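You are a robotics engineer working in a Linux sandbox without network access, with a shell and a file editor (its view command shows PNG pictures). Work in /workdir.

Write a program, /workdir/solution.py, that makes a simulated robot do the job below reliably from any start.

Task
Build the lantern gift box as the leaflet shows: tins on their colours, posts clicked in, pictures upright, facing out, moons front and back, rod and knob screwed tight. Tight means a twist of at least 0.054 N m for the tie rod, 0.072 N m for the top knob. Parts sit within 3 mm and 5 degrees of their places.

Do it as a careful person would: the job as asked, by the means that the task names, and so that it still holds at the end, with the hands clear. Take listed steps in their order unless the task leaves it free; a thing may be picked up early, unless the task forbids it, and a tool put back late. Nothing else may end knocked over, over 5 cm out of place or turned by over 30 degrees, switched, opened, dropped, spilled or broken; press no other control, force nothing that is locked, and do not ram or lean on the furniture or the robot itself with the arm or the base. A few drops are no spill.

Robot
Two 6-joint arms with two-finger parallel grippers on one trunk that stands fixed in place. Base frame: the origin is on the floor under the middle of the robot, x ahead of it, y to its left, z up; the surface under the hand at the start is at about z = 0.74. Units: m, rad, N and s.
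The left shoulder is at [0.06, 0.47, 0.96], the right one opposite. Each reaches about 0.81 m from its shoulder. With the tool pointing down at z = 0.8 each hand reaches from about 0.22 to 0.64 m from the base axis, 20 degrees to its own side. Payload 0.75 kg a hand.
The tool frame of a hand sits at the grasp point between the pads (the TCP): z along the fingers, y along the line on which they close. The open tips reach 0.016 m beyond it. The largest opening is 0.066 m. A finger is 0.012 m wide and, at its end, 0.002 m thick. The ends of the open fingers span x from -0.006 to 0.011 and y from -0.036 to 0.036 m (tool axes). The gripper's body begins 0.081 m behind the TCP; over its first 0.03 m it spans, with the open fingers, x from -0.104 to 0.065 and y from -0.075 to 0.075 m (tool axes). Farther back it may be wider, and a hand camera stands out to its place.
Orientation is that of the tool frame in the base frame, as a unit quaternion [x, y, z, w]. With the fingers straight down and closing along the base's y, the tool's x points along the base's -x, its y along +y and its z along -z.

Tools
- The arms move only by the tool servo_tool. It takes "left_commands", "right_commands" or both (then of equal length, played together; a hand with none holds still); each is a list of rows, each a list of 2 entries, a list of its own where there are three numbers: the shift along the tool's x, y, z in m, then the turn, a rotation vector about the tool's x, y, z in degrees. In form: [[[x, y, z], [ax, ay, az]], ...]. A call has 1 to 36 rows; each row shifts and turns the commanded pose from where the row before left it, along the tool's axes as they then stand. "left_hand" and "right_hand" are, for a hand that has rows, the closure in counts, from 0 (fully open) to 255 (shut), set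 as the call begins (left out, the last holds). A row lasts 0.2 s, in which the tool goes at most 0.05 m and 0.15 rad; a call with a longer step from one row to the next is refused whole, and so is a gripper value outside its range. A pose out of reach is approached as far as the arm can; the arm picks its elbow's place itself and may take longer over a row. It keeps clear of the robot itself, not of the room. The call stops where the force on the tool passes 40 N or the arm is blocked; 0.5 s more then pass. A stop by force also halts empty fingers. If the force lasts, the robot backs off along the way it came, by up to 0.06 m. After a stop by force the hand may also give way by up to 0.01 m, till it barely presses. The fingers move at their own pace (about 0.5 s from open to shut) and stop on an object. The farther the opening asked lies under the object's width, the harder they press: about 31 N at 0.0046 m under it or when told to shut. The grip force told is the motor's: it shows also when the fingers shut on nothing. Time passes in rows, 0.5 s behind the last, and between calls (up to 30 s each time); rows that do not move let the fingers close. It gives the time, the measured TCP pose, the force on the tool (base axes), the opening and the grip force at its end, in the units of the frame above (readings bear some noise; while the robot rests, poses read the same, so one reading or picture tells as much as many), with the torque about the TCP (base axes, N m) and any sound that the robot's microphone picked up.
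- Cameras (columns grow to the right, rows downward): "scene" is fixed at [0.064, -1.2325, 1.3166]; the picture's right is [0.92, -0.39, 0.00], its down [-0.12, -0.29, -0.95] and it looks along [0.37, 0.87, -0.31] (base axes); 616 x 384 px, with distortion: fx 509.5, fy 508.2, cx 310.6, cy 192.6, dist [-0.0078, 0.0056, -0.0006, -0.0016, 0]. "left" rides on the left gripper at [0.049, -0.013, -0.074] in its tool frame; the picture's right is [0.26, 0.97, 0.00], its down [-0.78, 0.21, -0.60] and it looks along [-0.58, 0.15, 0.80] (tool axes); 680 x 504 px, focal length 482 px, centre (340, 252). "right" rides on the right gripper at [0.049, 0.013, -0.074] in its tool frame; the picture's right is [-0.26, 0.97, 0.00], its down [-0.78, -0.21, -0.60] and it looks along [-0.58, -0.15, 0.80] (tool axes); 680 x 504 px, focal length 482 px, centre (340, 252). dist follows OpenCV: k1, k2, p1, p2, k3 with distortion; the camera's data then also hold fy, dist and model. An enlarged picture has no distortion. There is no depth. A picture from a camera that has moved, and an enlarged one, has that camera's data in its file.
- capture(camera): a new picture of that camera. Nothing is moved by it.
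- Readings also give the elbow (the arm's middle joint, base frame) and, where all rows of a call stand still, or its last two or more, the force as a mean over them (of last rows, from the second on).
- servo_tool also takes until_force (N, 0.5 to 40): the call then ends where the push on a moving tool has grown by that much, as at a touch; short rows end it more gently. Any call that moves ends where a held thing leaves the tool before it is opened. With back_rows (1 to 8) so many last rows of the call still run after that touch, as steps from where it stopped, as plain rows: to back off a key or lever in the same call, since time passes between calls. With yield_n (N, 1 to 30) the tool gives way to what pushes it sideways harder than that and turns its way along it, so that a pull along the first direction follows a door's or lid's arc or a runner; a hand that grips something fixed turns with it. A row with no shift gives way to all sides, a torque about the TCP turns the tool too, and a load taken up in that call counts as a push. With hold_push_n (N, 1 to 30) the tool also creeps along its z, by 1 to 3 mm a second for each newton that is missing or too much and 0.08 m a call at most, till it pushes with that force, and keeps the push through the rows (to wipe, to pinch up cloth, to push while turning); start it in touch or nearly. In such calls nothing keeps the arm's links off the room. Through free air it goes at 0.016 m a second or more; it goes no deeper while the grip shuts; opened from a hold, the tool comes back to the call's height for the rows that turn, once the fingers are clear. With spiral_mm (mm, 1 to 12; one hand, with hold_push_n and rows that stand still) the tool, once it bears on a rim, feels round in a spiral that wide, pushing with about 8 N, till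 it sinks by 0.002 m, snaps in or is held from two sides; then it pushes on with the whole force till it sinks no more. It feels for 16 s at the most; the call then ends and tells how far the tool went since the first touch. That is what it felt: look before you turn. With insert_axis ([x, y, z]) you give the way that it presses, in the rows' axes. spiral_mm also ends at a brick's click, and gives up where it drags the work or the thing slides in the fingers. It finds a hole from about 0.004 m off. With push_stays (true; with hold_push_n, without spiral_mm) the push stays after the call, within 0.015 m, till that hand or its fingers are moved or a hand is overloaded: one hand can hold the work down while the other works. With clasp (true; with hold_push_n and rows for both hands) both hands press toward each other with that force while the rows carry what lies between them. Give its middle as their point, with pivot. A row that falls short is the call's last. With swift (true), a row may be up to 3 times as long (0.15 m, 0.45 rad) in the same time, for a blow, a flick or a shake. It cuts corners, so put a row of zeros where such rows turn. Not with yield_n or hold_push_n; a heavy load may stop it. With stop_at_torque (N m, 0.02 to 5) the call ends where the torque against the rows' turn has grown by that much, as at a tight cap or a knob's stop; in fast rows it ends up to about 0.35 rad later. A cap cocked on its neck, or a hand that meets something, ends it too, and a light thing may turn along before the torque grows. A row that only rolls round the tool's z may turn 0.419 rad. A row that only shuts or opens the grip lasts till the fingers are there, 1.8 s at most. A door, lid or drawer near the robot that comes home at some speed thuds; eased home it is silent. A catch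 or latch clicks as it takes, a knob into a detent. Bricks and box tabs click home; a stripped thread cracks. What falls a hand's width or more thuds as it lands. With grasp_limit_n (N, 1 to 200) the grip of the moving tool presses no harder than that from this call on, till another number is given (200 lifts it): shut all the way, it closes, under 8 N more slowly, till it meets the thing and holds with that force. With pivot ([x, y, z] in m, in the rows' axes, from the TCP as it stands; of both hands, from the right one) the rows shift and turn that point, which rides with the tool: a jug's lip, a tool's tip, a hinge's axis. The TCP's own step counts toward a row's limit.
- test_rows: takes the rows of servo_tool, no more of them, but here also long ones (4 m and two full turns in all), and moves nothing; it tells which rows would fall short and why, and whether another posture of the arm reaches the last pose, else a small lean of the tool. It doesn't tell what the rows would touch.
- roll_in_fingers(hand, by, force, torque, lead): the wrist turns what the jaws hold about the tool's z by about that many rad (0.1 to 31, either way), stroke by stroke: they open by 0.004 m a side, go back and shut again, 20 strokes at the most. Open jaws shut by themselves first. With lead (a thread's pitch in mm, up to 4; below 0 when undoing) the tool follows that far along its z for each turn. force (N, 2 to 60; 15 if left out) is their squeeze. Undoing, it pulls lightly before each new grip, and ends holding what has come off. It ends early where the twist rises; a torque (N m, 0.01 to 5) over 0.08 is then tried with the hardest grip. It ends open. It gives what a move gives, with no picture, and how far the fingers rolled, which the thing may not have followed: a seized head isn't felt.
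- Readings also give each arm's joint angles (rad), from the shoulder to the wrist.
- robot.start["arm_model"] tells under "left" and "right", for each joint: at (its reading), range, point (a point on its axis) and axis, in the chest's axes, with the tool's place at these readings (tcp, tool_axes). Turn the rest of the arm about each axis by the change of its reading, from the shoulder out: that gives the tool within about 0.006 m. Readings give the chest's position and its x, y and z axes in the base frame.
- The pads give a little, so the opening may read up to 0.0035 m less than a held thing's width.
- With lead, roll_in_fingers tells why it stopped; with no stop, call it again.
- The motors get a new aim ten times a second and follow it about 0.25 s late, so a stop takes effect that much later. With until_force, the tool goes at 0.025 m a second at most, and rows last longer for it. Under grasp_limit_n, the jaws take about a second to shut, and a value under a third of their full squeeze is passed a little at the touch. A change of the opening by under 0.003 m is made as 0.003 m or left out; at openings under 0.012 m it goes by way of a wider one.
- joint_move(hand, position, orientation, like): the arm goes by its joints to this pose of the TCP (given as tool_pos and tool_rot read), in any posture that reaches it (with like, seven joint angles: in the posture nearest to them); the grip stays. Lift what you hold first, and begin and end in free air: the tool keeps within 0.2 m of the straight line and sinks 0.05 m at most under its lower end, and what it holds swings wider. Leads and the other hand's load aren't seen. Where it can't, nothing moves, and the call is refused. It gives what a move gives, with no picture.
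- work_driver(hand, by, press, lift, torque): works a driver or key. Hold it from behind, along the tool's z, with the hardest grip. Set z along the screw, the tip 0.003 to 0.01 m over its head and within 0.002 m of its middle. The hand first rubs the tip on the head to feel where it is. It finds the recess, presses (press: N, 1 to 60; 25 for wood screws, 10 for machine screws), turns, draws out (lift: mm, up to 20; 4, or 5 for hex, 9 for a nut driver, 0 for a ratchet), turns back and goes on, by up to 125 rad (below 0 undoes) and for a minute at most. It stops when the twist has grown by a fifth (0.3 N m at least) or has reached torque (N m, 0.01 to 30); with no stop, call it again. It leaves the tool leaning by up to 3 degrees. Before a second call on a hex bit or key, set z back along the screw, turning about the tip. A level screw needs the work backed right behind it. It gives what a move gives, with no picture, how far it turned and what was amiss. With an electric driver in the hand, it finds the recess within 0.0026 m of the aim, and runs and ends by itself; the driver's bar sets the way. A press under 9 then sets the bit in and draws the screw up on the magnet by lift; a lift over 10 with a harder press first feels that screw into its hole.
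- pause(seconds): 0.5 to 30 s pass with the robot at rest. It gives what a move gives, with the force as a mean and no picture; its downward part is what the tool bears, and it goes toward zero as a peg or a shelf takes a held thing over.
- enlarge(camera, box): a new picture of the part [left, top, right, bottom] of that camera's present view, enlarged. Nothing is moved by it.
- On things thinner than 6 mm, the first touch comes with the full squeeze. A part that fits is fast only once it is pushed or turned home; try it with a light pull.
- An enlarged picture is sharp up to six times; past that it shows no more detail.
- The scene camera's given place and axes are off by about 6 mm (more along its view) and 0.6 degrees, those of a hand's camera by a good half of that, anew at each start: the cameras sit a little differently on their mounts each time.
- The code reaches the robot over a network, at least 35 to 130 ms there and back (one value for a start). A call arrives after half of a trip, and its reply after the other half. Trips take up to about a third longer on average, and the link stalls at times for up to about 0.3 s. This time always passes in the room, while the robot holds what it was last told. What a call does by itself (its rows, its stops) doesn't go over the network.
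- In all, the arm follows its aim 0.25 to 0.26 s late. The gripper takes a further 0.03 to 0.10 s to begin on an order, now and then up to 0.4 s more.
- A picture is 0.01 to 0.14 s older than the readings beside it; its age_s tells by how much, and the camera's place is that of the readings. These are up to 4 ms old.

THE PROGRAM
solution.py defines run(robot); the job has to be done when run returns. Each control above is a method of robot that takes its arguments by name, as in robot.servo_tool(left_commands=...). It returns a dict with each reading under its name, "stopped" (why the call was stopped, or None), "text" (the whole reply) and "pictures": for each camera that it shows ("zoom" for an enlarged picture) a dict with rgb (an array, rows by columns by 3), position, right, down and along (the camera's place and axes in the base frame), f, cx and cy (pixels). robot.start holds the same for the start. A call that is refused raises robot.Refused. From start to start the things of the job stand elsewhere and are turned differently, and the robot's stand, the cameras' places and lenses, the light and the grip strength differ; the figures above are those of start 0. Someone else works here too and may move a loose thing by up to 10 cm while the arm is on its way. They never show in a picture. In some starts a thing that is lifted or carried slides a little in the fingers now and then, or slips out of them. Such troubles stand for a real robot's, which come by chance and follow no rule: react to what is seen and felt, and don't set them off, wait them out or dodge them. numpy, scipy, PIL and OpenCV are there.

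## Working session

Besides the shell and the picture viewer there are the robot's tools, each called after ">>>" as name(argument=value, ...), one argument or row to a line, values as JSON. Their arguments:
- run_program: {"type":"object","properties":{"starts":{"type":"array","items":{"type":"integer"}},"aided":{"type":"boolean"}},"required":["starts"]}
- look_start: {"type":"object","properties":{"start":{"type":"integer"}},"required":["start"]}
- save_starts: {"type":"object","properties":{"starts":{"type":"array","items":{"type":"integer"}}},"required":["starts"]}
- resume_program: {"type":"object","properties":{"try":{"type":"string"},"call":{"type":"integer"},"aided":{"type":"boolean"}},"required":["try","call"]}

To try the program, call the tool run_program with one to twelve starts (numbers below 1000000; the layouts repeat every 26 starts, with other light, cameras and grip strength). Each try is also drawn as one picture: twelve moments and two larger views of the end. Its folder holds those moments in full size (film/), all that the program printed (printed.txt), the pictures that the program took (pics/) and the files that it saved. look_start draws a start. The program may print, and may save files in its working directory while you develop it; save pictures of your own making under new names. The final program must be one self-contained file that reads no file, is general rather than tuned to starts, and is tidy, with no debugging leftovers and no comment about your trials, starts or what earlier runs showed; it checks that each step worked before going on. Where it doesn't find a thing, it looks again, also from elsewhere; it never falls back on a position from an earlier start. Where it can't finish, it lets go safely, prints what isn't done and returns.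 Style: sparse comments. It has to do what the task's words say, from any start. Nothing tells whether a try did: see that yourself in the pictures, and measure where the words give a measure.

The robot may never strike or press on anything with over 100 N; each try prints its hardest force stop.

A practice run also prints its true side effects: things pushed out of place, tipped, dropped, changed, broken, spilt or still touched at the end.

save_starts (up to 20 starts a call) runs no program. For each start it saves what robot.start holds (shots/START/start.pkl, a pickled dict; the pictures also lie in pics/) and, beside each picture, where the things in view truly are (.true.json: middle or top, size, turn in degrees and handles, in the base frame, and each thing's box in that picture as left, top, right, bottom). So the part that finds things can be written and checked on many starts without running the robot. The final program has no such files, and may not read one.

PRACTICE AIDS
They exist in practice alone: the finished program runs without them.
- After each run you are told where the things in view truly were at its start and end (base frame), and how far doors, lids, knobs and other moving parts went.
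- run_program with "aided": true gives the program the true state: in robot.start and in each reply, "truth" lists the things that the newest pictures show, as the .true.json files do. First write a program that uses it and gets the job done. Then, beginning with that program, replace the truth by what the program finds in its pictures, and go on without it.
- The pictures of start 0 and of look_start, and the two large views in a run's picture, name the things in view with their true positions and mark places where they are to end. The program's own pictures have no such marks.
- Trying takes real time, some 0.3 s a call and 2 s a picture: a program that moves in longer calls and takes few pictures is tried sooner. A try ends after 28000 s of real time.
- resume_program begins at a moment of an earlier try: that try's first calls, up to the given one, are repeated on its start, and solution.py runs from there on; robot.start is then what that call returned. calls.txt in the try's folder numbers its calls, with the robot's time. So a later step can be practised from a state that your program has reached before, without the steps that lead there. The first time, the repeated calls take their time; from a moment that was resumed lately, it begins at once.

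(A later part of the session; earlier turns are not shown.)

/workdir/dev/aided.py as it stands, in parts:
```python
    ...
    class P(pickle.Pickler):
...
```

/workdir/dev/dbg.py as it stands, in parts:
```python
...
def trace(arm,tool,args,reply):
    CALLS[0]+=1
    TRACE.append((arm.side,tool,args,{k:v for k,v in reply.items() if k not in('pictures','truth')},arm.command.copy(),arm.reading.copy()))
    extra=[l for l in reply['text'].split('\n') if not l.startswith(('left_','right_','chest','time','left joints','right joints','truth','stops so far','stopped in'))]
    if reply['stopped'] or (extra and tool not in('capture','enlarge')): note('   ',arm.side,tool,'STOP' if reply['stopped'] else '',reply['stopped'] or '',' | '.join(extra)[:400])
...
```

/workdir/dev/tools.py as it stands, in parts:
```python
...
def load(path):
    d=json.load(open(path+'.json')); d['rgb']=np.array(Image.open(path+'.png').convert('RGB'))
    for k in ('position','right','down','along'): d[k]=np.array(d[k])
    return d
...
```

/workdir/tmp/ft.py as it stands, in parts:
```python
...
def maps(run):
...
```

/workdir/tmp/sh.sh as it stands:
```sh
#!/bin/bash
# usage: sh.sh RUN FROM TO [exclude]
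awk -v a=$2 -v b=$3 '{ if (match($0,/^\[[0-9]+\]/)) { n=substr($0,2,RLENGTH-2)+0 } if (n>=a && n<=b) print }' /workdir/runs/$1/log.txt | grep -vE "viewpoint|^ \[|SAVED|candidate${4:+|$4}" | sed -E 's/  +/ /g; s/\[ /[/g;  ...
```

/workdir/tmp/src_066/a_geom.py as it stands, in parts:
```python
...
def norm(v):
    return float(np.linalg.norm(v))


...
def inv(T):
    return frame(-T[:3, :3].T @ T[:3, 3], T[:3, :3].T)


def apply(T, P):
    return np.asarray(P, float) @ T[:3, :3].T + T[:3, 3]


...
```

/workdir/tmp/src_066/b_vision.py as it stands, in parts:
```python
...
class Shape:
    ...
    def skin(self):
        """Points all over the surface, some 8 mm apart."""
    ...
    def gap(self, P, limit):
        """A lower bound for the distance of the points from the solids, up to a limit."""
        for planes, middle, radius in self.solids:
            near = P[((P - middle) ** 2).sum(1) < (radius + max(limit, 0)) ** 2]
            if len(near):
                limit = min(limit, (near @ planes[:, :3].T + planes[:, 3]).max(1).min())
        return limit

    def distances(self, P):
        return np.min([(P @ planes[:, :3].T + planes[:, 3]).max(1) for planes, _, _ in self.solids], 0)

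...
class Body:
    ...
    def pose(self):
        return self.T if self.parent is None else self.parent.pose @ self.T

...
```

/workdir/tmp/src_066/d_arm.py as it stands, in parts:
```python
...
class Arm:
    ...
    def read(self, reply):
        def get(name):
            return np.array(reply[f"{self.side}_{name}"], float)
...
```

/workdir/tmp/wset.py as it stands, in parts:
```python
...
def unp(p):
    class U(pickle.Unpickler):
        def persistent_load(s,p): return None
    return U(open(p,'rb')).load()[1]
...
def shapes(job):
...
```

```bash
cd /workdir; for s in 100 101 102 103 104 105 106 107 108 109 110 111; do echo "== $s"; grep -hE "DROP|OUTCOME|RETRY|STOP" runs/066_start$s/log.txt | sed -E 's/  +/ /g' | cut -c1-170 | grep -v "dropped on purpose"; done
```

```text
== 100
[94] DROP tin way [0.47 0.3 0.9 ]
[169] OUTCOME the orange tin way ok 83
[180] DROP tin way [0.47 0.16 0.89]
[225] OUTCOME the green tin way ok 56
[236] DROP tin way [0.39 0.11 0.8 ]
[314] OUTCOME the purple tin way ok 89
[326] DROP tin way [0.33 0.01 0.92]
[405] OUTCOME the white tin way ok 91
[415] DROP post way [0.38 0.07 0.91]
[514] OUTCOME post 1 way ok 109
[525] DROP post lift [0.55 0.14 0.78]
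[571] OUTCOME post 2 lift ok 57
== 101
[122] left servo_tool STOP stopped in row 5 (left hand): the held thing left the tool; the commanded pose is now the measured one 
[122] RETRY the tin slipped from the fingers ['place_tin:2238', 'lead_in:2206', 'travel:1292', 'follow:2866', 'follow:991', 'send:967', 'call:2892', 'call:958']
[197] OUTCOME the green tin way ok 85
[235] DROP tin way [ 0.25 -0.03 0.81]
[315] OUTCOME the white tin way ok 92
[354] DROP post way [0.52 0.12 0.9 ]
[392] OUTCOME post 2 way ok 48
[457] DROP rod lift [0.53 0.26 0.76]
[608] OUTCOME the tie rod lift ok 160
== 102
[60] RETRY the base isn't where it was ['place_base:1993', 'slide:1949', 'confirm:1666']
[126] DROP tin lift [0.45 0.21 0.78]
[159] left servo_tool STOP stopped in row 3 (left hand): the force on the tool passed its limit at 41 N (the readings are from after the stop); the commanded pose is now 
[159] RETRY the left arm met something ['place_tin:2237', 'hold:2067', 'stand:2084', 'turn_up:2120', 'put_down:2161', 'settle:1041']
[233] OUTCOME the green tin lift ok 117
[243] DROP tin lift [0.45 0.28 0.79]
[320] OUTCOME the purple tin lift ok 87
[332] DROP tin way [0.34 0.02 0.88]
[414] OUTCOME the white tin way ok 94
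[425] DROP post way [0.36 0.05 0.82]
[518] OUTCOME post 1 way ok 104
[520] left servo_tool STOP stopped in row 5 (left hand): the force on the tool passed its limit at 40 N (the readings are from after the stop) (hand on the other arm); th
[520] RETRY the left arm met something on its way ['place_post:2255', 'hold:2068', 'take:2056', 'grasp:2036', 'travel:1293']
[526] RETRY the post isn't where it was ['place_post:2255', 'hold:2068', 'take:2056', 'grasp:2037', 'confirm:1666']
[551] DROP post lift [0.53 0.2 0.79]
[598] OUTCOME post 2 lift ok 80
== 103
[92] DROP tin way [0.44 0.23 0.89]
[154] OUTCOME the orange tin way ok 72
[165] DROP tin lift [0.45 0.13 0.76]
[207] OUTCOME the green tin lift ok 53
[244] DROP tin way [0.41 0.04 0.8 ]
[305] OUTCOME the white tin way ok 72
[394] DROP post lift [0.52 0.22 0.77]
[438] OUTCOME post 4 lift ok 52
[459] RETRY the rod has slid in the fingers ['place_rod:2361', 'seek:2294', 'mind:2130']
== 104
[78] DROP tin way [ 0.24 -0.03 0.8 ]
[118] RETRY the tin isn't where it was ['place_tin:2237', 'hold:2068', 'take:2056', 'grasp:2037', 'confirm:1666']
[156] OUTCOME the orange tin way ok 88
[165] DROP tin lift [0.45 0.21 0.78]
[211] OUTCOME the green tin lift ok 55
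[222] DROP tin way [0.43 0.25 0.85]
[265] OUTCOME the purple tin way ok 54
[276] left servo_tool STOP stopped in row 8 (left hand): the held thing left the tool; the commanded pose is now the measured one 
[276] RETRY the tin slipped from the fingers ['place_tin:2238', 'lead_in:2206', 'travel:1292', 'follow:2870', 'follow:991', 'send:967', 'call:2892', 'call:958']
[462] DROP post lift [0.52 0.3 0.77]
[504] OUTCOME post 4 lift ok 51
[512] DROP rod lift [0.52 0.35 0.77]
[644] OUTCOME the tie rod lift ok 140
== 105
[159] DROP tin way [0.44 0.15 0.9 ]
[204] OUTCOME the white tin way ok 56
[215] DROP post way [0.48 0.1 0.8 ]
[259] OUTCOME post 1 way ok 55
[296] DROP post way [0.42 0.02 0.8 ]
[360] OUTCOME post 3 way ok 76
[370] DROP post way [0.49 0.18 0.88]
[415] OUTCOME post 4 way ok 55
[426] DROP rod lift [0.53 0.36 0.76]
[555] OUTCOME the tie rod lift ok 140
== 106
[145] DROP tin end [0.26 0.03 0.81]
[192] OUTCOME the purple tin end ok 55
[286] RETRY the post doesn't go in ['place_post:2256', 'lead_in:2228']
[366] DROP post lift [0.53 0.33 0.78]
[409] OUTCOME post 4 lift ok 52
== 107
[95] DROP tin lift [0.44 0.21 0.77]
[130] left servo_tool STOP stopped in row 3 (left hand): the force on the tool passed its limit at 40 N (the readings are from after the stop); the commanded pose is now 
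[130] RETRY the left arm met something ['place_tin:2237', 'hold:2067', 'stand:2084', 'turn_up:2120', 'put_down:2161', 'settle:1041']
[151] left servo_tool STOP stopped in row 5 (left hand): the held thing left the tool; the commanded pose is now the measured one 
[151] RETRY the tin slipped from the fingers ['place_tin:2237', 'hold:2067', 'stand:2084', 'turn_up:2120', 'take:2061', 'back_off:1271', 'follow:2870', 'follow:991', 'sen
[193] left servo_tool STOP stopped in row 6 (left hand): the held thing left the tool; the commanded pose is now the measured one 
[193] RETRY the tin slipped from the fingers ['place_tin:2237', 'hold:2068', 'take:2059', 'lift:1028', 'follow:2870', 'follow:991', 'send:967', 'call:2892', 'call:958']
[233] OUTCOME the green tin lift ok 148
[272] DROP tin way [0.42 0.11 0.85]
[314] OUTCOME the white tin way ok 53
[325] DROP post lift [0.52 0.14 0.79]
[395] OUTCOME post 1 lift ok 81
[460] DROP post way [0.41 0.06 0.92]
[542] OUTCOME post 4 way ok 90
[556] DROP rod way [0.33 0.08 0.94]
[620] RETRY the rod has slid in the fingers ['place_rod:2361', 'seek:2294', 'mind:2130']
[838] OUTCOME the tie rod way ok 296
== 108
[72] DROP tin lift [0.43 0.36 0.79]
[115] OUTCOME the orange tin lift ok 50
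[123] DROP tin way [0.31 0.02 0.83]
[202] OUTCOME the green tin way ok 87
[211] DROP tin lift [0.43 0.3 0.78]
[289] OUTCOME the purple tin lift ok 87
[301] DROP tin way [ 0.25 -0.03 0.9 ]
[364] OUTCOME the white tin way ok 75
[402] DROP post end [0.22 0.07 0.82]
[438] RETRY the left arm met something ['place_post:2255', 'hold:2067', 'stand:2084', 'turn_up:2120', 'take:2056', 'grasp:2041', 'settle:1041']
[449] RETRY the left arm met something ['place_post:2255', 'hold:2067', 'stand:2084', 'turn_up:2120', 'take:2056', 'grasp:2041', 'settle:1041']
[510] OUTCOME post 2 end ok 120
[520] DROP post way [0.45 0.11 0.8 ]
[603] OUTCOME post 3 way ok 93
[611] DROP post way [0.39 0.05 0.93]
[694] OUTCOME post 4 way ok 91
[704] DROP rod lift [0.5 0.37 0.76]
[844] OUTCOME the tie rod lift ok 150
== 109
[90] DROP tin lift [0.44 0.35 0.79]
[132] OUTCOME the orange tin lift ok 51
[140] DROP tin end [0.25 0.03 0.8 ]
[227] OUTCOME the green tin end ok 95
[261] DROP tin lift [0.44 0.15 0.78]
[306] OUTCOME the white tin lift ok 54
[316] DROP post lift [0.52 0.15 0.78]
[363] OUTCOME post 1 lift ok 57
[375] DROP post lift [0.52 0.2 0.77]
[422] OUTCOME post 2 lift ok 59
[433] DROP post way [0.44 0.09 0.8 ]
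[468] left servo_tool STOP stopped in row 1 (left hand): the force on the tool passed its limit at 63 N (the readings are from after the stop); the commanded pose is now 
[519] OUTCOME post 3 way ok 97
== 110
[67] DROP tin lift [0.46 0.25 0.79]
[110] OUTCOME the orange tin lift ok 50
[207] DROP post lift [0.54 0.04 0.79]
[248] OUTCOME post 1 lift ok 52
[332] DROP post lift [0.53 0.2 0.78]
[379] OUTCOME post 4 lift ok 58
== 111
[72] DROP tin way [0.44 0.26 0.89]
[149] OUTCOME the orange tin way ok 87
[162] DROP tin way [0.45 0.12 0.86]
[207] OUTCOME the green tin way ok 58
[216] DROP tin lift [0.44 0.19 0.78]
[261] OUTCOME the purple tin lift ok 54
[270] DROP tin lift [0.45 0.06 0.77]
[314] OUTCOME the white tin lift ok 53
[325] DROP post lift [0.53 0.06 0.78]
[366] OUTCOME post 1 lift ok 52
[379] DROP post way [0.45 0.08 0.91]
[426] OUTCOME post 2 way ok 60
[499] DROP rod lift [0.51 0.26 0.77]
[640] OUTCOME the tie rod lift ok 150
```

```bash
cd /workdir && W=230 bash tmp/sh.sh 066_start109 455 480 "study|blobs"; echo; W=260 bash tmp/sh.sh 066_start102 505 528 "study|blobs"; echo;  W=200 bash tmp/sh.sh 066_start102 145 165 "study|blobs"
```

```text
[456] settle 3 [0.27 -0.27 0.73] [-0.06 -0.08 -0.13]
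[458] settle 1 [0.42 -0.48 1.29] [-0.1 -0.07 -0.22]
[459] gripped 16.79 [-0.3 -0.75 0.87 0.13 0.09 0.08]
[463] settle 1 [-0.03 -0.52 0.33] [-0. -0.34 0.31]
[466] settle 2 [-1.24 -0.36 1.16] [0.19 0.04 -0.17]
[468] left servo_tool STOP stopped in row 1 (left hand): the force on the tool passed its limit at 63 N (the readings are from after the stop); the commanded pose is now the measured one 
[469] choose post (22, 7.0, 2824) pick z [-0.58 -0.33 -0.74] at [-8.03 -0. 72.22]
[472] confirm post (163, 0.98) [-0.6 7.92 1.59 3.17 0.18 0.06]
[473] settle 1 [0.08 -0.1 -0.65] [-0.08 -0. -0. ]
[474] settle 0 [0.88 0.52 0.86] [-0.03 -0.16 -0.22]
[475] gripped 17.1 [0.34 0.4 -0.22 0.02 -0.11 0.02]
[478] settle 1 [-0.12 -0.3 0.91] [0.19 -0.3 0.21]

[507] watch post [(98, 0.54), (148, 0.61), (445, 0.96), (118, 0.89)] [2.9, 2.5, 2.6, 2.6, 1.5, 1.2] [-0.96 -0.01 0.97 -0.32 0.32 0.46] [0.04 -0.1 0.03 0. 0.02 -0.1 ]
[509] settle 1 [-0.98 -0.13 0.55] [-0.11 0.08 0.32]
[510] push [-4.5 0. -2.4 0. 15. 0. ] [0. 0. 0.] -> [-2.57 -0.09 -1. -0.05 14.58 0.26] [-3.1 1.5 4.4]
[511] push [0. 0. -2.9 0. 15. 0. ] [1.2 0. -1.5] -> [1.51 -0.49 -3.28 -0.01 14.51 0.35] [3.5 -3.3 2.8]
[512] push [0. -0.84 -8. 0. -2. 0. ] [0.8 0. -3. ] -> [5.34 -2.8 -10.93 0.09 -3.18 0.47] [-5.2 7.9 0.2]
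[513] push [0. 0. -14. 0. 0. 0.] [0. 0. -8.] -> [0.63 -1.38 -12.24 0.01 -0.26 0.19] [4.5 -4.5 7.6]
[514] left servo_tool heard: snap
[514] push [0. 0. -14. 0. 0. 0.] [0. 0. -13.] -> [0.67 -0.6 -13.48 0.02 -0.2 0.16] [3.6 -3.1 17. ]
[514] snapped True 13 [0.67 -0.6 -13.48 0.02 -0.2 0.16]
[518] seated post (127, 0.63) [-0.36 0.87 -0.44 -0.37 -0.31 0.85] [-0.18 -0. -0.32 -0.02 -0.02 0.4 ]
[518] OUTCOME post 1 way ok 104
[518] STEP 9 post 2
[518] choose post (37, 7.0, 156) pick z [0. -0. -1.] at [0. 0. 90.]
[520] left servo_tool STOP stopped in row 5 (left hand): the force on the tool passed its limit at 40 N (the readings are from after the stop) (hand on the other arm); the commanded pose is now the measured one 
[520] RETRY the left arm met something on its way ['place_post:2255', 'hold:2068', 'take:2056', 'grasp:2036', 'travel:1293']
[523] choose post (37, 7.0, 156) pick z [0. -0. -1.] at [0. 0. 90.]
[526] rack 164 0.48 [0.47 -0.62 0.04 -0. 0. -0.1 ]
[526] confirm post (36, 0.20) [1.84 6.25 0.02 0.03 -0.16 -0.09]
[526] RETRY the post isn't where it was ['place_post:2255', 'hold:2068', 'take:2056', 'grasp:2037', 'confirm:1666']

[146] confirm tin (279, 0.90) [0.33 -0.19 -0.23 0.56 -0.69 0.01]
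[147] settle 1 [1. -0.79 -1.21] [0.28 -0.08 -0.44]
[151] settle 3 [1.27 -0.79 2.61] [-0.31 -0.25 -0.03]
[152] gripped 38.3 [4.48 -1.98 5.73 0.08 0.91 0.16]
[157] settle 2 [-0.47 0.97 -0.96] [0.18 0.19 0.45]
[159] left servo_tool STOP stopped in row 3 (left hand): the force on the tool passed its limit at 41 N (the readings are from after the stop); the commanded pose is now the measured one 
[159] RETRY the left arm met something ['place_tin:2237', 'hold:2067', 'stand:2084', 'turn_up:2120', 'put_down:2161', 'settle:1041']
[164] settle 1 [0.45 0.46 0.58] [0.06 -0.07 0.09]
[165] settle 0 [-0.39 0.7 0.38] [0.11 0.09 -0.14]
```

```bash
cd /workdir && cat > tmp/tr.py <<'E'
# tr.py RUN : print the calls around each force stop
import pickle,sys,numpy as np
np.set_printoptions(precision=3,suppress=True,linewidth=200)
t=pickle.load(open(f'/workdir/runs/{sys.argv[1]}/trace.pkl','rb')); back=int(sys.argv[2]) if len(sys.argv)>2 else 3
for i,x in enumerate(t):
    if x[3]['stopped'] and 'force on the tool' in x[3]['stopped']:
        print('---',i,x[3]['stopped'][:150])
        for y in t[i-back:i+2]:
            s=y[0]; r=y[3]; rows=y[2].get(s+'_commands',[]); o='left' if s=='right' else 'right'
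            print(s,len(rows),(np.sum([a[0] for a in rows],0)*1000).round(1) if rows else '',{k:v for k,v in y[2].items() if 'commands' not in k},r[s+'_tool_pos'],r[s+'_tool_rot'],r[s+'_wrist_force'],r[s+'_opening'],'| other',r[o+'_tool_pos'])
E
python tmp/tr.py 066_start109 4; python tmp/tr.py 066_start102 4
```

```text
--- 371 stopped in row 1 (left hand): the force on the tool passed its limit at 63 N (the readings are from after the stop); the commanded pose is now the mea
left 8 [ 2.2 -0.3 24.7] {} [0.2557, 0.3555, 0.7569] [0.961, 0.276, 0.012, -0.003] [-3.9, -0.3, 12.8] 0.0168 | other [0.2964, -0.4059, 1.0783]
left 3 [3.2 3.2 1. ] {} [0.2559, 0.3554, 0.7568] [0.96, 0.28, 0.015, -0.006] [-9.3, 1.6, 24.1] 0.0168 | other [0.2964, -0.4059, 1.0783]
left 3 [ 1.4 -0.3  2.3] {} [0.2561, 0.3555, 0.7567] [0.96, 0.278, 0.015, -0.005] [-11.9, 1.5, 36.5] 0.0168 | other [0.2964, -0.4059, 1.0783]
left 2 [-1.2 -0.2 -2. ] {} [0.256, 0.3555, 0.7567] [0.96, 0.279, 0.014, -0.004] [-8.6, 0.0, 26.6] 0.0168 | other [0.2964, -0.4059, 1.0783]
left 3 [0. 0. 0.] {'grasp_limit_n': 200, 'left_hand': 88} [0.2504, 0.3639, 0.7574] [0.959, 0.282, 0.006, -0.016] [-4.0, 5.3, 13.1] 0.0412 | other [0.2964, -0.4059, 1.0783]
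left 7 [  1.9   8.3 -56. ] {} [0.253, 0.3577, 0.8096] [0.96, 0.28, 0.012, 0.0] [-0.2, 0.5, -4.9] 0.0221 | other [0.2964, -0.4059, 1.0783]
--- 117 stopped in row 3 (left hand): the force on the tool passed its limit at 41 N (the readings are from after the stop); the commanded pose is now the mea
left 17 [203.3  67.8 148.4] {} [0.2865, 0.3612, 0.795] [-0.246, 0.941, 0.225, 0.06] [-1.2, -1.7, 2.5] 0.0383 | other [0.2905, -0.4077, 1.0773]
left 3 [ 6.7  0.8 11.1] {} [0.2818, 0.3658, 0.7844] [-0.251, 0.939, 0.229, 0.058] [0.2, 0.1, 2.3] 0.0383 | other [0.2905, -0.4078, 1.0773]
left 3 [ 1.  -3.6 -2. ] {} [0.2799, 0.3655, 0.783] [-0.251, 0.938, 0.233, 0.056] [-3.4, 3.6, 2.2] 0.0383 | other [0.2904, -0.4078, 1.0773]
left 7 [  4.4 -11.4  21.9] {} [0.2806, 0.3646, 0.7635] [-0.247, 0.937, 0.239, 0.062] [-7.9, 3.1, 24.9] 0.0383 | other [0.2904, -0.4078, 1.0773]
left 3 [1.3 0.1 5.2] {} [0.2803, 0.3645, 0.7638] [-0.247, 0.937, 0.24, 0.063] [-1.1, -0.1, 5.1] 0.0383 | other [0.2904, -0.4078, 1.0773]
left 3 [-2.3 -2.8 -4.1] {} [0.2803, 0.3644, 0.7639] [-0.247, 0.937, 0.24, 0.063] [-1.4, 1.4, -2.2] 0.0383 | other [0.2904, -0.4078, 1.0773]
--- 429 stopped in row 5 (left hand): the force on the tool passed its limit at 40 N (the readings are from after the stop) (hand on the other arm); the comma
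left 7 [ -5.7   7.3 -23.3] {} [0.3444, 0.0637, 0.8479] [0.708, 0.706, -0.018, -0.012] [-3.2, 4.1, -4.0] 0.0174 | other [0.4214, -0.0829, 0.9285]
left 3 [0. 0. 0.] {'grasp_limit_n': 200, 'left_hand': 123} [0.3441, 0.064, 0.848] [0.708, 0.706, -0.019, -0.014] [-0.9, 0.9, -0.3] 0.0342 | other [0.4214, -0.0828, 0.9284]
left 10 [ -3.3  -2.5 -87.3] {} [0.3426, 0.0655, 0.9221] [0.711, 0.703, -0.018, -0.017] [-0.7, 1.0, -6.1] 0.0342 | other [0.4208, -0.0822, 0.9285]
left 3 [0. 0. 0.] {'grasp_limit_n': 200, 'left_hand': 123} [0.3428, 0.0658, 0.9228] [0.711, 0.703, -0.018, -0.018] [-1.0, 1.5, -6.6] 0.0342 | other [0.4207, -0.0819, 0.9289]
left 15 [132.3 197.3  -2.4] {} [0.3368, 0.0764, 0.9798] [0.714, 0.697, -0.004, -0.067] [5.4, -6.9, 1.3] 0.0342 | other [0.4281, -0.0778, 0.9725]
left 3 [-0.1 -0.2 -6.9] {} [0.3369, 0.0764, 0.9824] [0.714, 0.697, -0.005, -0.067] [4.7, -7.4, -0.7] 0.0342 | other [0.428, -0.0778, 0.9723]
```

```bash
cd /workdir && sed -n 1,154p src/c_parts.py; cat tmp/ft.py | head -40
```

```text
# ---------------------------------------------------------------- the kit and the grippers (mm)

TABLE = 0.74
FEET = 0.002  # under the base (m)
CORNERS = ((1, 1), (-1, 1), (-1, -1), (1, -1))
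DECK, WELL, WELL_DEPTH, SOCKET, STUD = 30.0, 29.0, 14.0, 66.0, 9.5
TIN_HEIGHT, POST_HEIGHT, TENON, ROD_HEIGHT, PANEL_HEIGHT = 84.0, 144.0, 14.0, 214.0, 128.0
KNOB_HEIGHT, KNOB_SEAT, RACK_TOP, TRAY_TOP = 35.5, 204.0, 27.0, 9.0
PANEL_HALF = 0.0622  # mean of half its width and half its height (m)
KNOB_MIDDLE = EZ * 0.02  # of its head (m)
FINGERTIP = np.array([0.0033, 0.0, 0.0141])  # in the tool frame (m)
# half width of eaves and skirt, height of eaves, half width, foot and top of the collar
LARGE_ROOF, SMALL_ROOF = (93.9, 80, 8.2, 21.8, 29.9, 52.0), (53.8, 27, 5.3, 15.8, 21.0, 35.1)
BLOSSOMS = ((-2.25, 38.7), (-22.5, 48.65), (24.6, 51.0), (0.0, 78.85), (-26.9, 99.15))
TIN_SLOTS = [(-75, y, 17) for y in (-102, -34, 34, 102)]
POST_SLOTS = [(0, y, 13) for y in (-104, -52, 0, 52)]
ROD_SLOT = (0, 104, 5)
PANEL_SLOTS = [(x, y, 11) for x in (80, 140) for y in (-68, 68)]


def square(half, z, x=0.0, y=0.0):
    return [(x + a * half, y + b * half, z) for a, b in CORNERS]


def quarters():
    return [rot(EZ * k * np.pi / 2) for k in range(4)]


def ring(half, z, n=4):
    return [R @ (half, t, z) for R in quarters() for t in np.linspace(-half, half, n, endpoint=False)]


def column(z0, z1, n):
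    return [(0, 0, z) for z in np.linspace(z0, z1, n)]


def base_shape():
    S = Shape().box((-85, -85, 0), (85, 85, DECK))
    S.mark("red", ring(78, DECK) + ring(55, DECK, 2)).mark("red", ring(100, DECK / 2), -1)
    S.mark("red", square(WELL, DECK - WELL_DEPTH), -3).mark("vivid", square(WELL, DECK - WELL_DEPTH), 6)
    S.outline(square(85, DECK), EZ, RED)
    for R in quarters():
        S.line(R @ (85, -85, 0), R @ (85, 85, 0), EZ, R @ EX, contrast=RED)
        S.line(R @ (85, 85, 0), R @ (85, 85, DECK), R @ (-1, -1, 0), R @ EX, R @ EY, RED)
    for a, b in CORNERS:
        S.outline(square(6.25, DECK, a * SOCKET, b * SOCKET), EZ, RED, hole=True)
        S.circle(np.array([a * WELL, b * WELL, DECK]), 20.73, RED, hole=True)
    S.bore("tin", square(WELL, DECK - WELL_DEPTH), DECK, 21).bore("post", square(SOCKET, DECK - TENON), DECK, 9)
    return S.lathe([(3, DECK), (3, DECK + 8), (2, DECK + 9)], GOLD)


def rack_shape():
    S = Shape().box((-110, -140, 0), (170, 140, RACK_TOP), ANY)
    for x, y, _ in TIN_SLOTS:
        S.circle(np.array([x, y, RACK_TOP]), 21.5, ANY, hole=True)
    S.bore("tin", TIN_SLOTS, RACK_TOP, 21.5).bore("post", POST_SLOTS, RACK_TOP, 9).bore("rod", [ROD_SLOT], RACK_TOP, 7)
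    return S.bore("panel", PANEL_SLOTS, RACK_TOP, 3, 121)


def tin_shape():
    S = Shape().lathe([(20, 0.4), (20, TIN_HEIGHT - 0.4)], ANY).mark("vivid", square(9, TIN_HEIGHT) + column(40, 60, 2))
    S.circle(EZ * (TIN_HEIGHT - 0.4), 19.7, ANY, rim=True)
    S.circle(EZ * 0.4, 19.7, ANY, normal=-EZ, rim=True)
    return S.band(20.1, 21.2, 23.4).band(20.1, 63.3, 65.5)


def post_shape():
    S = Shape().box((-8.87, -8.87, TENON), (8.87, 8.87, POST_HEIGHT - 0.15), DARK)
    S.box((-5.87, -5.87, 0.15), (5.87, 5.87, TENON), GOLD).mark("dark", column(50, 130, 6))
    for R in quarters():
        S.line(R @ (5.25, -2.4, POST_HEIGHT), R @ (5.25, 2.4, POST_HEIGHT), R @ -EX, EZ, contrast=GOLD)
        for s in (-1, 1):
            S.line(R @ (2.4, 2.4 * s, POST_HEIGHT), R @ (5.25, 2.4 * s, POST_HEIGHT), R @ EY * -s, EZ, contrast=GOLD)
            S.line(R @ (8.9, 2.35 * s, TENON + 2), R @ (8.9, 2.35 * s, POST_HEIGHT - 2), R @ EY * -s, R @ (0.06, s, 0), R @ (-1, s, 0), GOLD)
    return S


def rod_shape():
    S = Shape().lathe([(5.9, 0), (5.9, 197.5), (3, 201.5)], ANY).lathe([(2.9, 201.5), (2.9, 212.5)], GOLD)
    S.circle(EZ * 0, 5.7, ANY, normal=-EZ, rim=True)
    S.circle(EZ * (ROD_HEIGHT - 0.5), 2, GOLD, rim=True)
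    return S.mark("gold", column(50, 190, 8))


def panel_shape(picture=None):
    S = Shape().box((-1.5, -60.4, 0), (1.5, 60.4, PANEL_HEIGHT), ANY)

    def arc(y, z, r, angles, contrast):
        out = np.c_[0 * angles, np.cos(angles * DEG), np.sin(angles * DEG)]
        S.samples((-1.5, y, z) + r * out, np.cross(EX, out), -out, -EX, ANY, contrast)
    for s in (-1, 1):
        S.line((-1.5, 56.3 * s, 2), (-1.5, 56.3 * s, PANEL_HEIGHT - 2), EY * s, -EX, contrast=GOLD)
    if picture == "blossoms":
        for (y, z), petal in itertools.product(BLOSSOMS, range(36, 360, 72)):
            arc(y + 5.4 * np.cos(petal * DEG), z + 5.4 * np.sin(petal * DEG), 4.2, petal + np.linspace(-55, 55, 7), RED)
        return S
    if picture == "moon":
        arc(-2.25, 82.3, 27, np.arange(0, 360, 2), WARM)
    for half, margin, hole in ((53, 4.5, False), (51.3, 6.2, True)):
        S.outline([(-1.5, a * half, margin if b < 0 else PANEL_HEIGHT - margin) for a, b in CORNERS], -EX, WARM, hole)
    return S


def roof_shape(half, skirt, eave, collar, foot, top):
    S = Shape().solid(square(half, eave) + square(half, eave + 3.8) + square(collar, 0.7 * foot + 0.3 * eave))
    S.box((-collar, -collar, eave), (collar, collar, top)).box((-skirt, -skirt, 0), (skirt, skirt, eave))
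    for R in quarters():
        out = R @ EX
        S.line(R @ (half, -half, eave + 3.8), R @ (half, half, eave + 3.8), -out, EZ + 0.12 * out, contrast=RED)
        S.line(R @ (half, -half, eave), R @ (half, half, eave), EZ, out, contrast=WARM)
        S.line(R @ (collar, -collar, foot), R @ (collar, collar, foot), EZ, out, contrast=GOLD)
        S.line(R @ (collar, -collar, top), R @ (collar, collar, top), -EZ, out, contrast=GOLD)
        S.line(R @ (collar, collar, foot), R @ (collar, collar, top), R @ (-1, -1, 0), out, R @ EY, GOLD)
    S.outline(square(6.85, top), EZ, RED, hole=True)
    return S.mark("red", ring(half - 7, eave + 4) + ring(collar + 14, foot - 8, 2)).mark("red", ring(half + 9, eave), -1)


def knob_shape():
    S = Shape().lathe([(10.8, 0.2), (10.8, 13.6)], GOLD).lathe([(14.4, 13.6), (14.4, 26.2), (1.5, KNOB_HEIGHT)], GOLD)
    S.circle(EZ * 0.2, 10.8, GOLD, normal=-EZ, rim=True)
    S.circle(EZ * 13.6, 14.4, GOLD, normal=-EZ, rim=True)
    S.circle(EZ * 26.2, 14.4, GOLD, rim=True)
    return S.mark("gold", column(3, 30, 4) + square(6, 20)).mark("gold", ring(24, 17, 2) + column(-20, 54, 2), -0.6)


@functools.lru_cache(None)
def hand_shape(opening):
    """Fingers and gripper body in the tool frame."""
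    S = Shape()
    for s in (-1, 1):
        def at(*p):
            return (np.reshape(p, (-1, 3)) + [0, opening / 2, 0]) * [1, s, 1]
        A, B, C, E, F = at(8.2, -0.4, 14.1, -1.5, -0.4, 14.1, -20.85, 5, -38.5, 8.05, 2.35, 14.1, 18.6, 24.9, -38.5)
        S.solid(np.vstack([A, B, C, E, F, at(-1.5, 2.3, 14.1, 18.6, 5, -38.5, -20.8, 25, -38.5,
                                             -30, 8, -65, -30, 28, -65, 19, 8, -81, 19, 28, -81, -26, 8, -81, -26, 28, -81)]))
        S.solid(np.vstack([at(x, y, z) for y in (6, 28) for x, z in ((17, -38), (26, -44), (30, -53), (27, -63), (17, -67))]))
        for a, b, share in ((A, B, 1), (B, C, 0.6), (E, F, 0.5)):
            S.line(a, a + share * (b - a), (A + B + C + F) / 4 - a, 0.5 * EX - EZ, contrast=DARK)
    S.box((-24, -76, -103), (24, 76, -81)).box((-30, -32, -215), (40, 32, -103))
    return S.box((-105, -26, -145), (-30, 26, -86)).box((24, -22, -106), (62, 22, -88))


def camera_shape():
    return Shape().box((-9, -9, -19), (9, 9, -1))


def link_shape():
    return Shape().box((-35, -35, -25), (35, 35, 330))


def room_shape():
    """The robot's stand, the leaflet with the wall behind it, and the end of the table that others use."""
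    S = Shape().box((-300, -800, 786), (178, 800, 836)).box((750, -800, 600), (1000, 800, 1300))
    return S.box((280, 520, 600), (750, 900, 900))
# offline test of study() on recorded pictures: ft.py RUN STEP callA callB x y z
exec(open('/workdir/tmp/wset.py').read())
sys.path.insert(0,'/workdir/tmp')
def maps(run):
    d='/workdir/runs/'+run+'/'
    L=[l.split() for l in open(d+'calls.txt') if l[0].isdigit()]
    files=sorted((f for f in glob.glob(d+'pics/*.png') if not os.path.basename(f).startswith('000_')),key=lambda f:int(os.path.basename(f).split('_')[0]))
    T=pickle.load(open(d+'trace.pkl','rb')); P={}; R={}; i=k=0
    for w in L:
        n=int(w[0])
        if w[3]=='capture': P[n]=files[k]; k+=1; R[n]=T[i-1][3] if i else None
        else: i+=1; R[n]=T[i-1][3]
    return P,R
def kept(job,P,R,c):
    arm=job.left if 'left' in P[c] else job.right
    for a in job.arms: a.read(R[c])
    hand,camera=arm.ghost(arm.q)[:2]
    return View(pic(P[c]),camera,[hand])
if __name__=='__main__':
    note=print
    run,K=sys.argv[1],int(sys.argv[2]); job=unp(f'/workdir/runs/{run}/step{K}.pkl'); shapes(job); part=part_of(job,K)
    P,R=maps(run); part.attach(None); part.T=shifted(part.T,EZ*.035)
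    if len(sys.argv)>5: part.T=level(*map(float,sys.argv[5:9]))
    t=time.time(); print(job.study([kept(job,P,R,int(c)) for c in sys.argv[3:5]],part,part.T),time.time()-t)
    for n,f in enumerate(sorted(glob.glob('s*loose.jpg'))): os.rename(f,f'/workdir/tmp/l{run[-3:]}_{n}.jpg')
```

```bash
cd /workdir && cat > tmp/clash.py <<'E'
exec(open('/workdir/tmp/ft.py').read().split("if __name__")[0])
run='066_start102'; job=unp(f'/workdir/runs/{run}/step9.pkl'); shapes(job); P,R=maps(run)
np.set_printoptions(precision=1,suppress=True)
for c in (519,520,521):
    for a in job.arms: a.read(R[c])
    L,Rt=job.left,job.right
    print(c,L.pose[:3,3]*1e3,Rt.pose[:3,3]*1e3,'right axes x',Rt.pose[:3,0].round(2).tolist(),'z',Rt.pose[:3,2].round(2).tolist(),'left x',L.pose[:3,0].round(2).tolist())
    for A,B in ((L,Rt),(Rt,L)):
        for a in A.bodies:
            for b in B.bodies:
                Q=apply(inv(b.pose)@a.pose,a.shape.skin); d=b.shape.distances(Q); i=d.argmin()
                if d[i]<0.06: print('   ',a.name,b.name,round(d[i]*1e3,1),'at',a.shape.skin[i]*1e3,'in other',Q[i]*1e3)
print([ (k,v.split('/')[-1]) for k,v in P.items() if 500<k<530])
E
python tmp/clash.py
```

```text
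519 [345.8  67.6 922.2] [422.6 -75.8 930.2] right axes x [0.63, -0.73, -0.26] z [-0.18, 0.19, -0.97] left x [0.03, 1.0, 0.02]
    left hand right hand -10.6 at [-101.2   26.  -130.2] in other [-92.8  15.4 -99.2]
    left link right hand 59.2 at [ 35.  35. 330.] in other [-164.2  -66.  -112.9]
    right hand left hand -9.7 at [-105.    22.8  -86. ] in other [ -95.3   10.4 -120.4]
    right link left hand 54.6 at [ 16.8  35.  286.2] in other [-159.6   80.3 -189.6]
520 [340.2  78.1 978.9] [430.2 -71.8 974.4] right axes x [0.62, -0.72, -0.31] z [-0.14, 0.29, -0.95] left x [0.03, 0.99, 0.11]
    left hand right hand -8.1 at [-105.    26.  -130.2] in other [-96.9  17.6 -97.9]
    left link right hand 56.8 at [ 35.  35. 330.] in other [-161.8  -65.9 -118.2]
    right hand left hand -4.6 at [-105.    22.8  -86. ] in other [-100.4   15.8 -119.9]
    right hand left link 49.7 at [-105.  -26.  -86.] in other [ 84.7   2.3 378.2]
    right link left hand 59.8 at [  8.2  35.  296. ] in other [-160.    85.8 -200.5]
521 [340.2  78.  981.6] [430.2 -71.8 974.2] right axes x [0.62, -0.72, -0.31] z [-0.14, 0.28, -0.95] left x [0.03, 0.99, 0.11]
    left hand right hand -7.4 at [-105.    26.  -130.2] in other [ -97.6   17.2 -100.6]
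    left link right hand 57.3 at [ 35.  35. 330.] in other [-162.3  -66.4 -121.3]
    right hand left hand -4.5 at [-105.    16.2  -97.1] in other [ -98.3   21.5 -128.3]
    right hand left link 49.9 at [-105.   -26.   -94.9] in other [ 79.8   1.5 379.9]
    right link left hand 59.6 at [  8.2  35.  296. ] in other [-160.3   85.6 -197.7]
[(506, '559_right.png'), (507, '560_left.png'), (518, '571_right.png'), (526, '579_left.png')]
```

```bash
cd /workdir && W=230 bash tmp/sh.sh 066_start108 420 462 "study|blobs"; echo; W=200 bash tmp/sh.sh 066_start107 556 700 "study|blobs|settle|turned" | cut -c1-200 | head -70
```

```text
[420] sight left rack 576 0.94 [2.16 3.7 0.66 0.07 -0.26 -9.59]
[424] TRUTH (False, array([0.21, 0.16])) corner post [0.23, 0.15, 0.76] 79.0 err [-21.19 -76.8 65.71] axis [-0. -0. 1.] None
[428] TRUTH (False, array([0.24, 0.16])) corner post [0.23, 0.15, 0.76] 79.0 err [-21.19 -76.8 65.71] axis [-0. -0. 1.] None
[432] TRUTH (True, None) corner post [0.23, 0.15, 0.76] 79.0 err [-5.31 3.47 1.47] axis [0.17 0.96 -0.21] None
[432] choose post (109, np.float64(1.2), 1915) pick z [-0.09 -0.53 -0.84] at [-5.83 0. 47.66]
[435] confirm post (235, 0.66) [1.04 0.74 -0.61 0.13 -0.03 0.07]
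[436] settle 1 [0.16 0.18 -1.12] [0.16 0.08 0.1 ]
[437] left servo_tool left hand out of reach, approached as far as the arm can: row 3 (row 3: the arm would meet the robot's body; short by 0.00 m and 0.0 rad)
[438] left servo_tool left hand out of reach, approached as far as the arm can: row 1 (row 1: the arm would meet the robot's body; short by 0.01 m and 0.01 rad)
[438] RETRY the left arm met something ['place_post:2255', 'hold:2067', 'stand:2084', 'turn_up:2120', 'take:2056', 'grasp:2041', 'settle:1041']
[442] choose post (218, 7.0, 1919) pick z [-0.04 -0.25 -0.97] at [-6.16 0. 89.42]
[445] confirm post (259, 1.0) [0.33 -0.47 1.52 -0.02 0.03 0.83]
[447] settle 2 [0.54 -0.54 0.76] [-0.48 -0.06 0. ]
[448] left servo_tool left hand out of reach, approached as far as the arm can: row 5 (row 5: the arm would meet the robot's body; short by 0.00 m and 0.0 rad)
[449] left servo_tool left hand out of reach, approached as far as the arm can: row 1 (row 1: the arm would meet the robot's body; short by 0.00 m and 0.0 rad)
[449] RETRY the left arm met something ['place_post:2255', 'hold:2067', 'stand:2084', 'turn_up:2120', 'take:2056', 'grasp:2041', 'settle:1041']
[453] choose post (213, 7.0, 2004) pick z [-0.05 -0.21 -0.98] at [-6.14 -0. 71.8 ]
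[456] confirm post (197, 0.78) [0.5 -0.82 -2.82 0. 0.08 0.27]
[457] settle 1 [-0.33 0.5 -1.01] [0.12 0.33 0.25]
[460] settle 2 [1.39 0.34 0.21] [0.05 0.2 0.42]
[461] gripped 17.0 [0.04 -0.53 0.33 -0.08 0.21 0.35]

[556] DROP rod way [0.33 0.08 0.94]
[557] left servo_tool heard: thud
[558] RETRY the rod was dropped on purpose ['place_rod:2357', 'travel:1292', 'follow:2869']
[566] sight right base 883 0.73 [2.4 -3.51 -0.3 0.14 0. -0.05]
[569] sight left rack 358 0.99 [-0.78 0.37 -0.25 -0.06 0.06 -0.02]
[573] TRUTH (True, None) tie rod [0.23, 0.10, 0.81] -93.0 err [-6.26 -1.94 0.09] axis [-0.92 0.19 0.35] None
[573] choose rod (27, np.float64(6.7), 2743) pick z [0.35 -0.1 -0.93] at [-11.03 -0. 149.04]
[576] confirm rod (118, 0.91) [-0.02 -0.12 -0.07 -0.01 0.05 0.01]
[581] gripped 10.8 [-0.16 0.1 0.56 -0.06 -0.07 0.12]
[591] choose rod (64, 7.0, 66) pick z [0. 0. -1.] at [0. 0. 162.]
[594] confirm rod (86, 0.95) [-3.01 -0.81 0.22 -0.02 0.12 0. ]
[596] gripped 10.8 [-0.2 -0.34 0.25 0.18 -0.09 0.17]
[601] watch rod [(83, 0.86), (135, 0.77), (771, 0.76), (325, 0.91)] [3.4, 2.7, 3.1, 2.4, 2.7, 1.8] [-0.95 -0.25 0.4 0.36 0.14 -0.01] [-0.7 1.57 0.33 0.06 -0. -0.05]
[607] watch rod [(112, 0.78), (153, 0.93), (766, 0.75), (226, 0.88)] [3.4, 2.4, 2.5, 5.2, 5.3, 3.1] [0.7 0.19 -11.95 0.74 1.1 0.01] [-0.25 -0.33 0.09 0.08 0.1 0.01]
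[612] push [0. 0. -0.5 0. 0. 0. ] [0. 0. -2.] -> [0.1 -0.27 -1.08 0.01 0.04 0.06] [2.9 -5.7 11. ]
[613] push [0. 2.5 -1. 0. 0. 0. ] [0. 0.7 -2. ] -> [-0.32 4.19 -1.39 0.24 -0.1 0.08] [4.8 -9.7 5.9]
[614] push [0. 0. -2.5 0. 0. 0. ] [0. 0. -5.] -> [-0.51 2.23 -1.23 -0.08 0. 0.08] [-2.8 7.9 6.9]
[616] watch rod [(109, 0.74), (146, 0.86), (761, 0.76), (229, 0.88)] [5.2, 4.7, 4.7, 4.7, 4.7, -inf] [-0.15 -0.16 0.45 -0.91 0.8 -0.01] [-0.04 -0.04 -0.04 0.12 0.12 0.07]
[616] seen [1.68 -0.3 -0.73 -0.98 -0.83 0.04]
[620] watch rod [(112, 0.77), (144, 0.86), (765, 0.76), (227, 0.89)] [5.3, 4.9, 4.9, 5.0, 3.1, 2.9] [-0.27 -0.03 0.18 -0.35 0.75 -0.01] [0.46 0.1 0.02 0.07 0.04 0.03]
[620] RETRY the rod has slid in the fingers ['place_rod:2361', 'seek:2294', 'mind:2130']
[623] spot [0.29 0.28 0.74] 59.99
[626] stood [-0.48 0.65 0.53 -0.04 0.05 -0.34] [0.2 -0.44 3.52]
[636] watch rod [(90, 0.87), (159, 0.88), (734, 0.75), (329, 0.92)] [4.1, 3.8, 3.7, 4.0, 1.8, 3.2] [-1.08 -0.19 1.01 -0.23 0.29 -0. ] [-0.31 -0.35 -0.11 0.04 0.01 -0.04]
[642] watch rod [(121, 0.89), (152, 0.88), (727, 0.75), (245, 0.88)] [4.3, 4.0, 2.4, 4.0, 3.4, 3.2] [-0.13 0.05 0.59 0.16 0.33 0. ] [0.07 0.44 -0.03 0.08 -0.01 -0.01]
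[647] push [0. 0. -0.5 0. 0. 0. ] [0. 0. -2.] -> [-0.3 -1.61 0.28 -0.25 0.01 -0.04] [-1.3 -0.7 4.3]
[648] push [0. 2.5 -1. 0. 0. 0. ] [0. 0.7 -2. ] -> [0.64 3.21 -0.35 0.12 -0.05 0.14] [4. -10.7 -1.2]
[649] push [0.8 -2.5 -1. 0. 0. 0. ] [0. -0.7 -2. ] -> [-0.87 0.38 -2.72 0.44 0.38 0.13] [-5.8 15.2 -1.4]
[650] push [0. 0. -2.5 0. 0. 0. ] [0. 0. -5.] -> [-0.89 0.98 -2.68 0.34 0.36 -0.15] [3. -8.6 1.7]
[652] watch rod [(69, 0.55), (154, 0.87), (716, 0.76), (195, 0.81)] [4.0, 3.8, 2.8, 3.7, -inf, -inf] [0.12 -0.05 -0.38 -0.29 0.15 -0. ] [0.2 0.07 0.12 0.08 -0.02 0.05]
[652] seen [-0.28 0.03 -3.19 0.04 0.22 -0.19]
```

```bash
cd /workdir && cat > tmp/near.py <<'E'
# least gap between the arms at the ends of calls
exec(open('/workdir/tmp/ft.py').read().split("if __name__")[0])
import re
for run in sys.argv[1:]:
    try: job=unp(f'/workdir/runs/{run}/step5.pkl')
    except Exception as e: continue
    T=pickle.load(open(f'/workdir/runs/{run}/trace.pkl','rb'))
    L=[int(l.split()[0]) for l in open(f'/workdir/runs/{run}/calls.txt') if l[0].isdigit() and l.split()[3]!='capture']
    steps=[(int(m[1]),int(m[2])) for m in re.finditer(r'^\[(\d+)\] STEP (\d+)',open(f'/workdir/runs/{run}/log.txt').read(),re.M)]
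    worst={}
    for n,x in zip(L,T):
        for a in job.arms: a.read(x[3])
        if norm(job.left.pose[:3,3]-job.right.pose[:3,3])>0.45: continue
        d=min(b.shape.gap(apply(inv(b.pose)@a.pose,a.shape.skin),0.05) for a in job.left.bodies for b in job.right.bodies)
        k=[s for c,s in steps if c<n][-1]
        if d<0.02: worst[k]=min(worst.get(k,(1e9,0)),(round(d*1e3),n))
    print(run,worst)
E
python tmp/near.py $(cd runs; ls -d 053_* 056_* 066_*)
```

```text
053_start103 {11: (18, 322), 12: (17, 324)}
053_start104 {7: (15, 180), 8: (15, 182)}
053_start105 {7: (19, 170), 8: (17, 172), 9: (-5, 223), 10: (-5, 225)}
053_start106 {8: (16, 287), 9: (-5, 315), 10: (-5, 317), 11: (17, 402), 12: (18, 404), 19: (3, 981)}
053_start107 {11: (14, 299), 12: (15, 301)}
053_start108 {4: (19, 110), 5: (18, 112), 7: (12, 190), 8: (9, 192), 11: (17, 300), 12: (16, 302), 13: (17, 436)}
053_start109 {8: (9, 241), 9: (9, 243), 11: (12, 326), 12: (12, 328)}
053_start110 {19: (10, 807)}
053_start111 {5: (17, 172), 6: (16, 174), 11: (19, 341)}
053_start112 {5: (19, 91), 11: (19, 347)}
053_start113 {8: (12, 227), 9: (12, 229), 10: (0, 290), 11: (0, 292)}
053_start114 {5: (18, 94), 8: (6, 224), 9: (6, 226), 11: (19, 369)}
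056_start115 {8: (20, 197), 12: (20, 300), 13: (17, 439)}
056_start116 {}
056_start117 {19: (17, 900)}
056_start118 {10: (5, 275), 11: (5, 277), 19: (18, 860)}
056_start119 {7: (18, 175), 8: (17, 177), 10: (18, 250), 11: (18, 252), 12: (18, 463)}
056_start120 {}
056_start121 {8: (14, 188), 9: (4, 213), 10: (4, 215)}
056_start122 {7: (17, 187), 8: (8, 209), 9: (7, 211), 11: (15, 306), 12: (15, 308)}
056_start123 {11: (18, 302), 12: (17, 304)}
056_start124 {}
056_start125 {6: (20, 148)}
056_start126 {7: (20, 241), 8: (18, 243), 9: (7, 290), 10: (6, 292), 12: (17, 490)}
066_start100 {}
066_start101 {9: (16, 350), 10: (20, 413)}
066_start102 {5: (19, 232), 6: (16, 234), 7: (19, 413), 8: (-10, 517), 9: (-11, 519), 10: (13, 626), 11: (17, 641)}
066_start103 {7: (15, 304), 8: (12, 306), 11: (14, 437), 12: (13, 439)}
066_start104 {}
066_start105 {10: (1, 359), 11: (1, 361)}
066_start106 {5: (19, 136), 6: (18, 138), 8: (5, 273), 11: (16, 408), 12: (16, 410)}
066_start107 {8: (-4, 394), 9: (-5, 396), 12: (19, 543)}
066_start108 {4: (18, 114), 5: (18, 116), 7: (18, 363), 8: (-1, 389), 9: (-3, 391)}
066_start109 {8: (-9, 362), 9: (-9, 364), 11: (13, 548), 12: (12, 550)}
066_start110 {}
066_start111 {5: (15, 206), 6: (13, 208), 7: (11, 313), 8: (11, 315), 11: (13, 489), 12: (14, 491)}
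```

```bash
cd /workdir && W=200 bash tmp/sh.sh 066_start107 652 846 "study|blobs|settle" | cut -c1-120 | tr '\n' ';' | sed 's/turned //g'; echo; grep -c turned runs/066_start1*/log.txt
```

```text
[652] watch rod [(69, 0.55), (154, 0.87), (716, 0.76), (195, 0.81)] [4.0, 3.8, 2.8, 3.7, -inf, -inf] [0.12 -0.05 -0.38 -;[652] seen [-0.28 0.03 -3.19 0.04 0.22 -0.19];[653] 3.74 0.13 0.01 [];[659] 9.13 0.09 0.01 [];[667] 14.5 0.11 0.01 [];[674] 19.87 0.12 0.01 [];[680] 25.26 0.04 0.01 [];[687] 30.64 0.07 0.01 [];[696] 34.99 0.1 0.01 [];[703] 35.43 0.08 0.01 [-0.02];[711] 35.88 0.07 0.01 [-0.03];[717] 36.32 0.07 0.01 [-0.03];[721] 36.76 0.11 0.01 [0.01];[726] 37.21 0.11 0.01 [0.01];[732] 37.65 0.09 0.01 [-0.01];[738] 38.1 0.13 0.01 [0.03];[744] 38.54 0.11 0.01 [0.01];[749] 38.98 0.09 0.01 [-0.01];[756] 39.43 0.09 0.01 [-0.01];[762] 39.87 0.17 0.01 [0.07];[767] 40.31 0.15 0.01 [0.05];[773] 40.74 0.11 0.01 [0.01];[780] 41.18 0.14 0.01 [0.04];[786] 41.62 0.12 0.01 [0.02];[793] 42.06 0.21 0.01 [0.11];[800] 42.5 0.17 0.01 [0.07];[805] 42.95 0.15 0.01 [0.05];[812] 43.39 0.1 0.01 [0.];[816] 43.84 0.08 0.01 [-0.02];[823] 44.28 0.15 0.01 [0.05];[829] 44.72 0.18 0.01 [0.08];[835] 45.16 0.21 0.01 [0.11];[838] seated rod (123, 0.75) [0.44 -0.11 -0.48 -0.52 -0.07 0. ] [-0.45 1.3 -0.99 0.11 -0.04 -0.24];[838] OUTCOME the tie rod way ok 296;[846] END real 1957 [674. 0.] cpu 355;
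runs/066_start100/log.txt:15
runs/066_start101/log.txt:16
runs/066_start102/log.txt:19
runs/066_start103/log.txt:15
runs/066_start104/log.txt:13
runs/066_start105/log.txt:15
runs/066_start106/log.txt:15
runs/066_start107/log.txt:30
runs/066_start108/log.txt:15
runs/066_start109/log.txt:14
runs/066_start110/log.txt:16
runs/066_start111/log.txt:16
```

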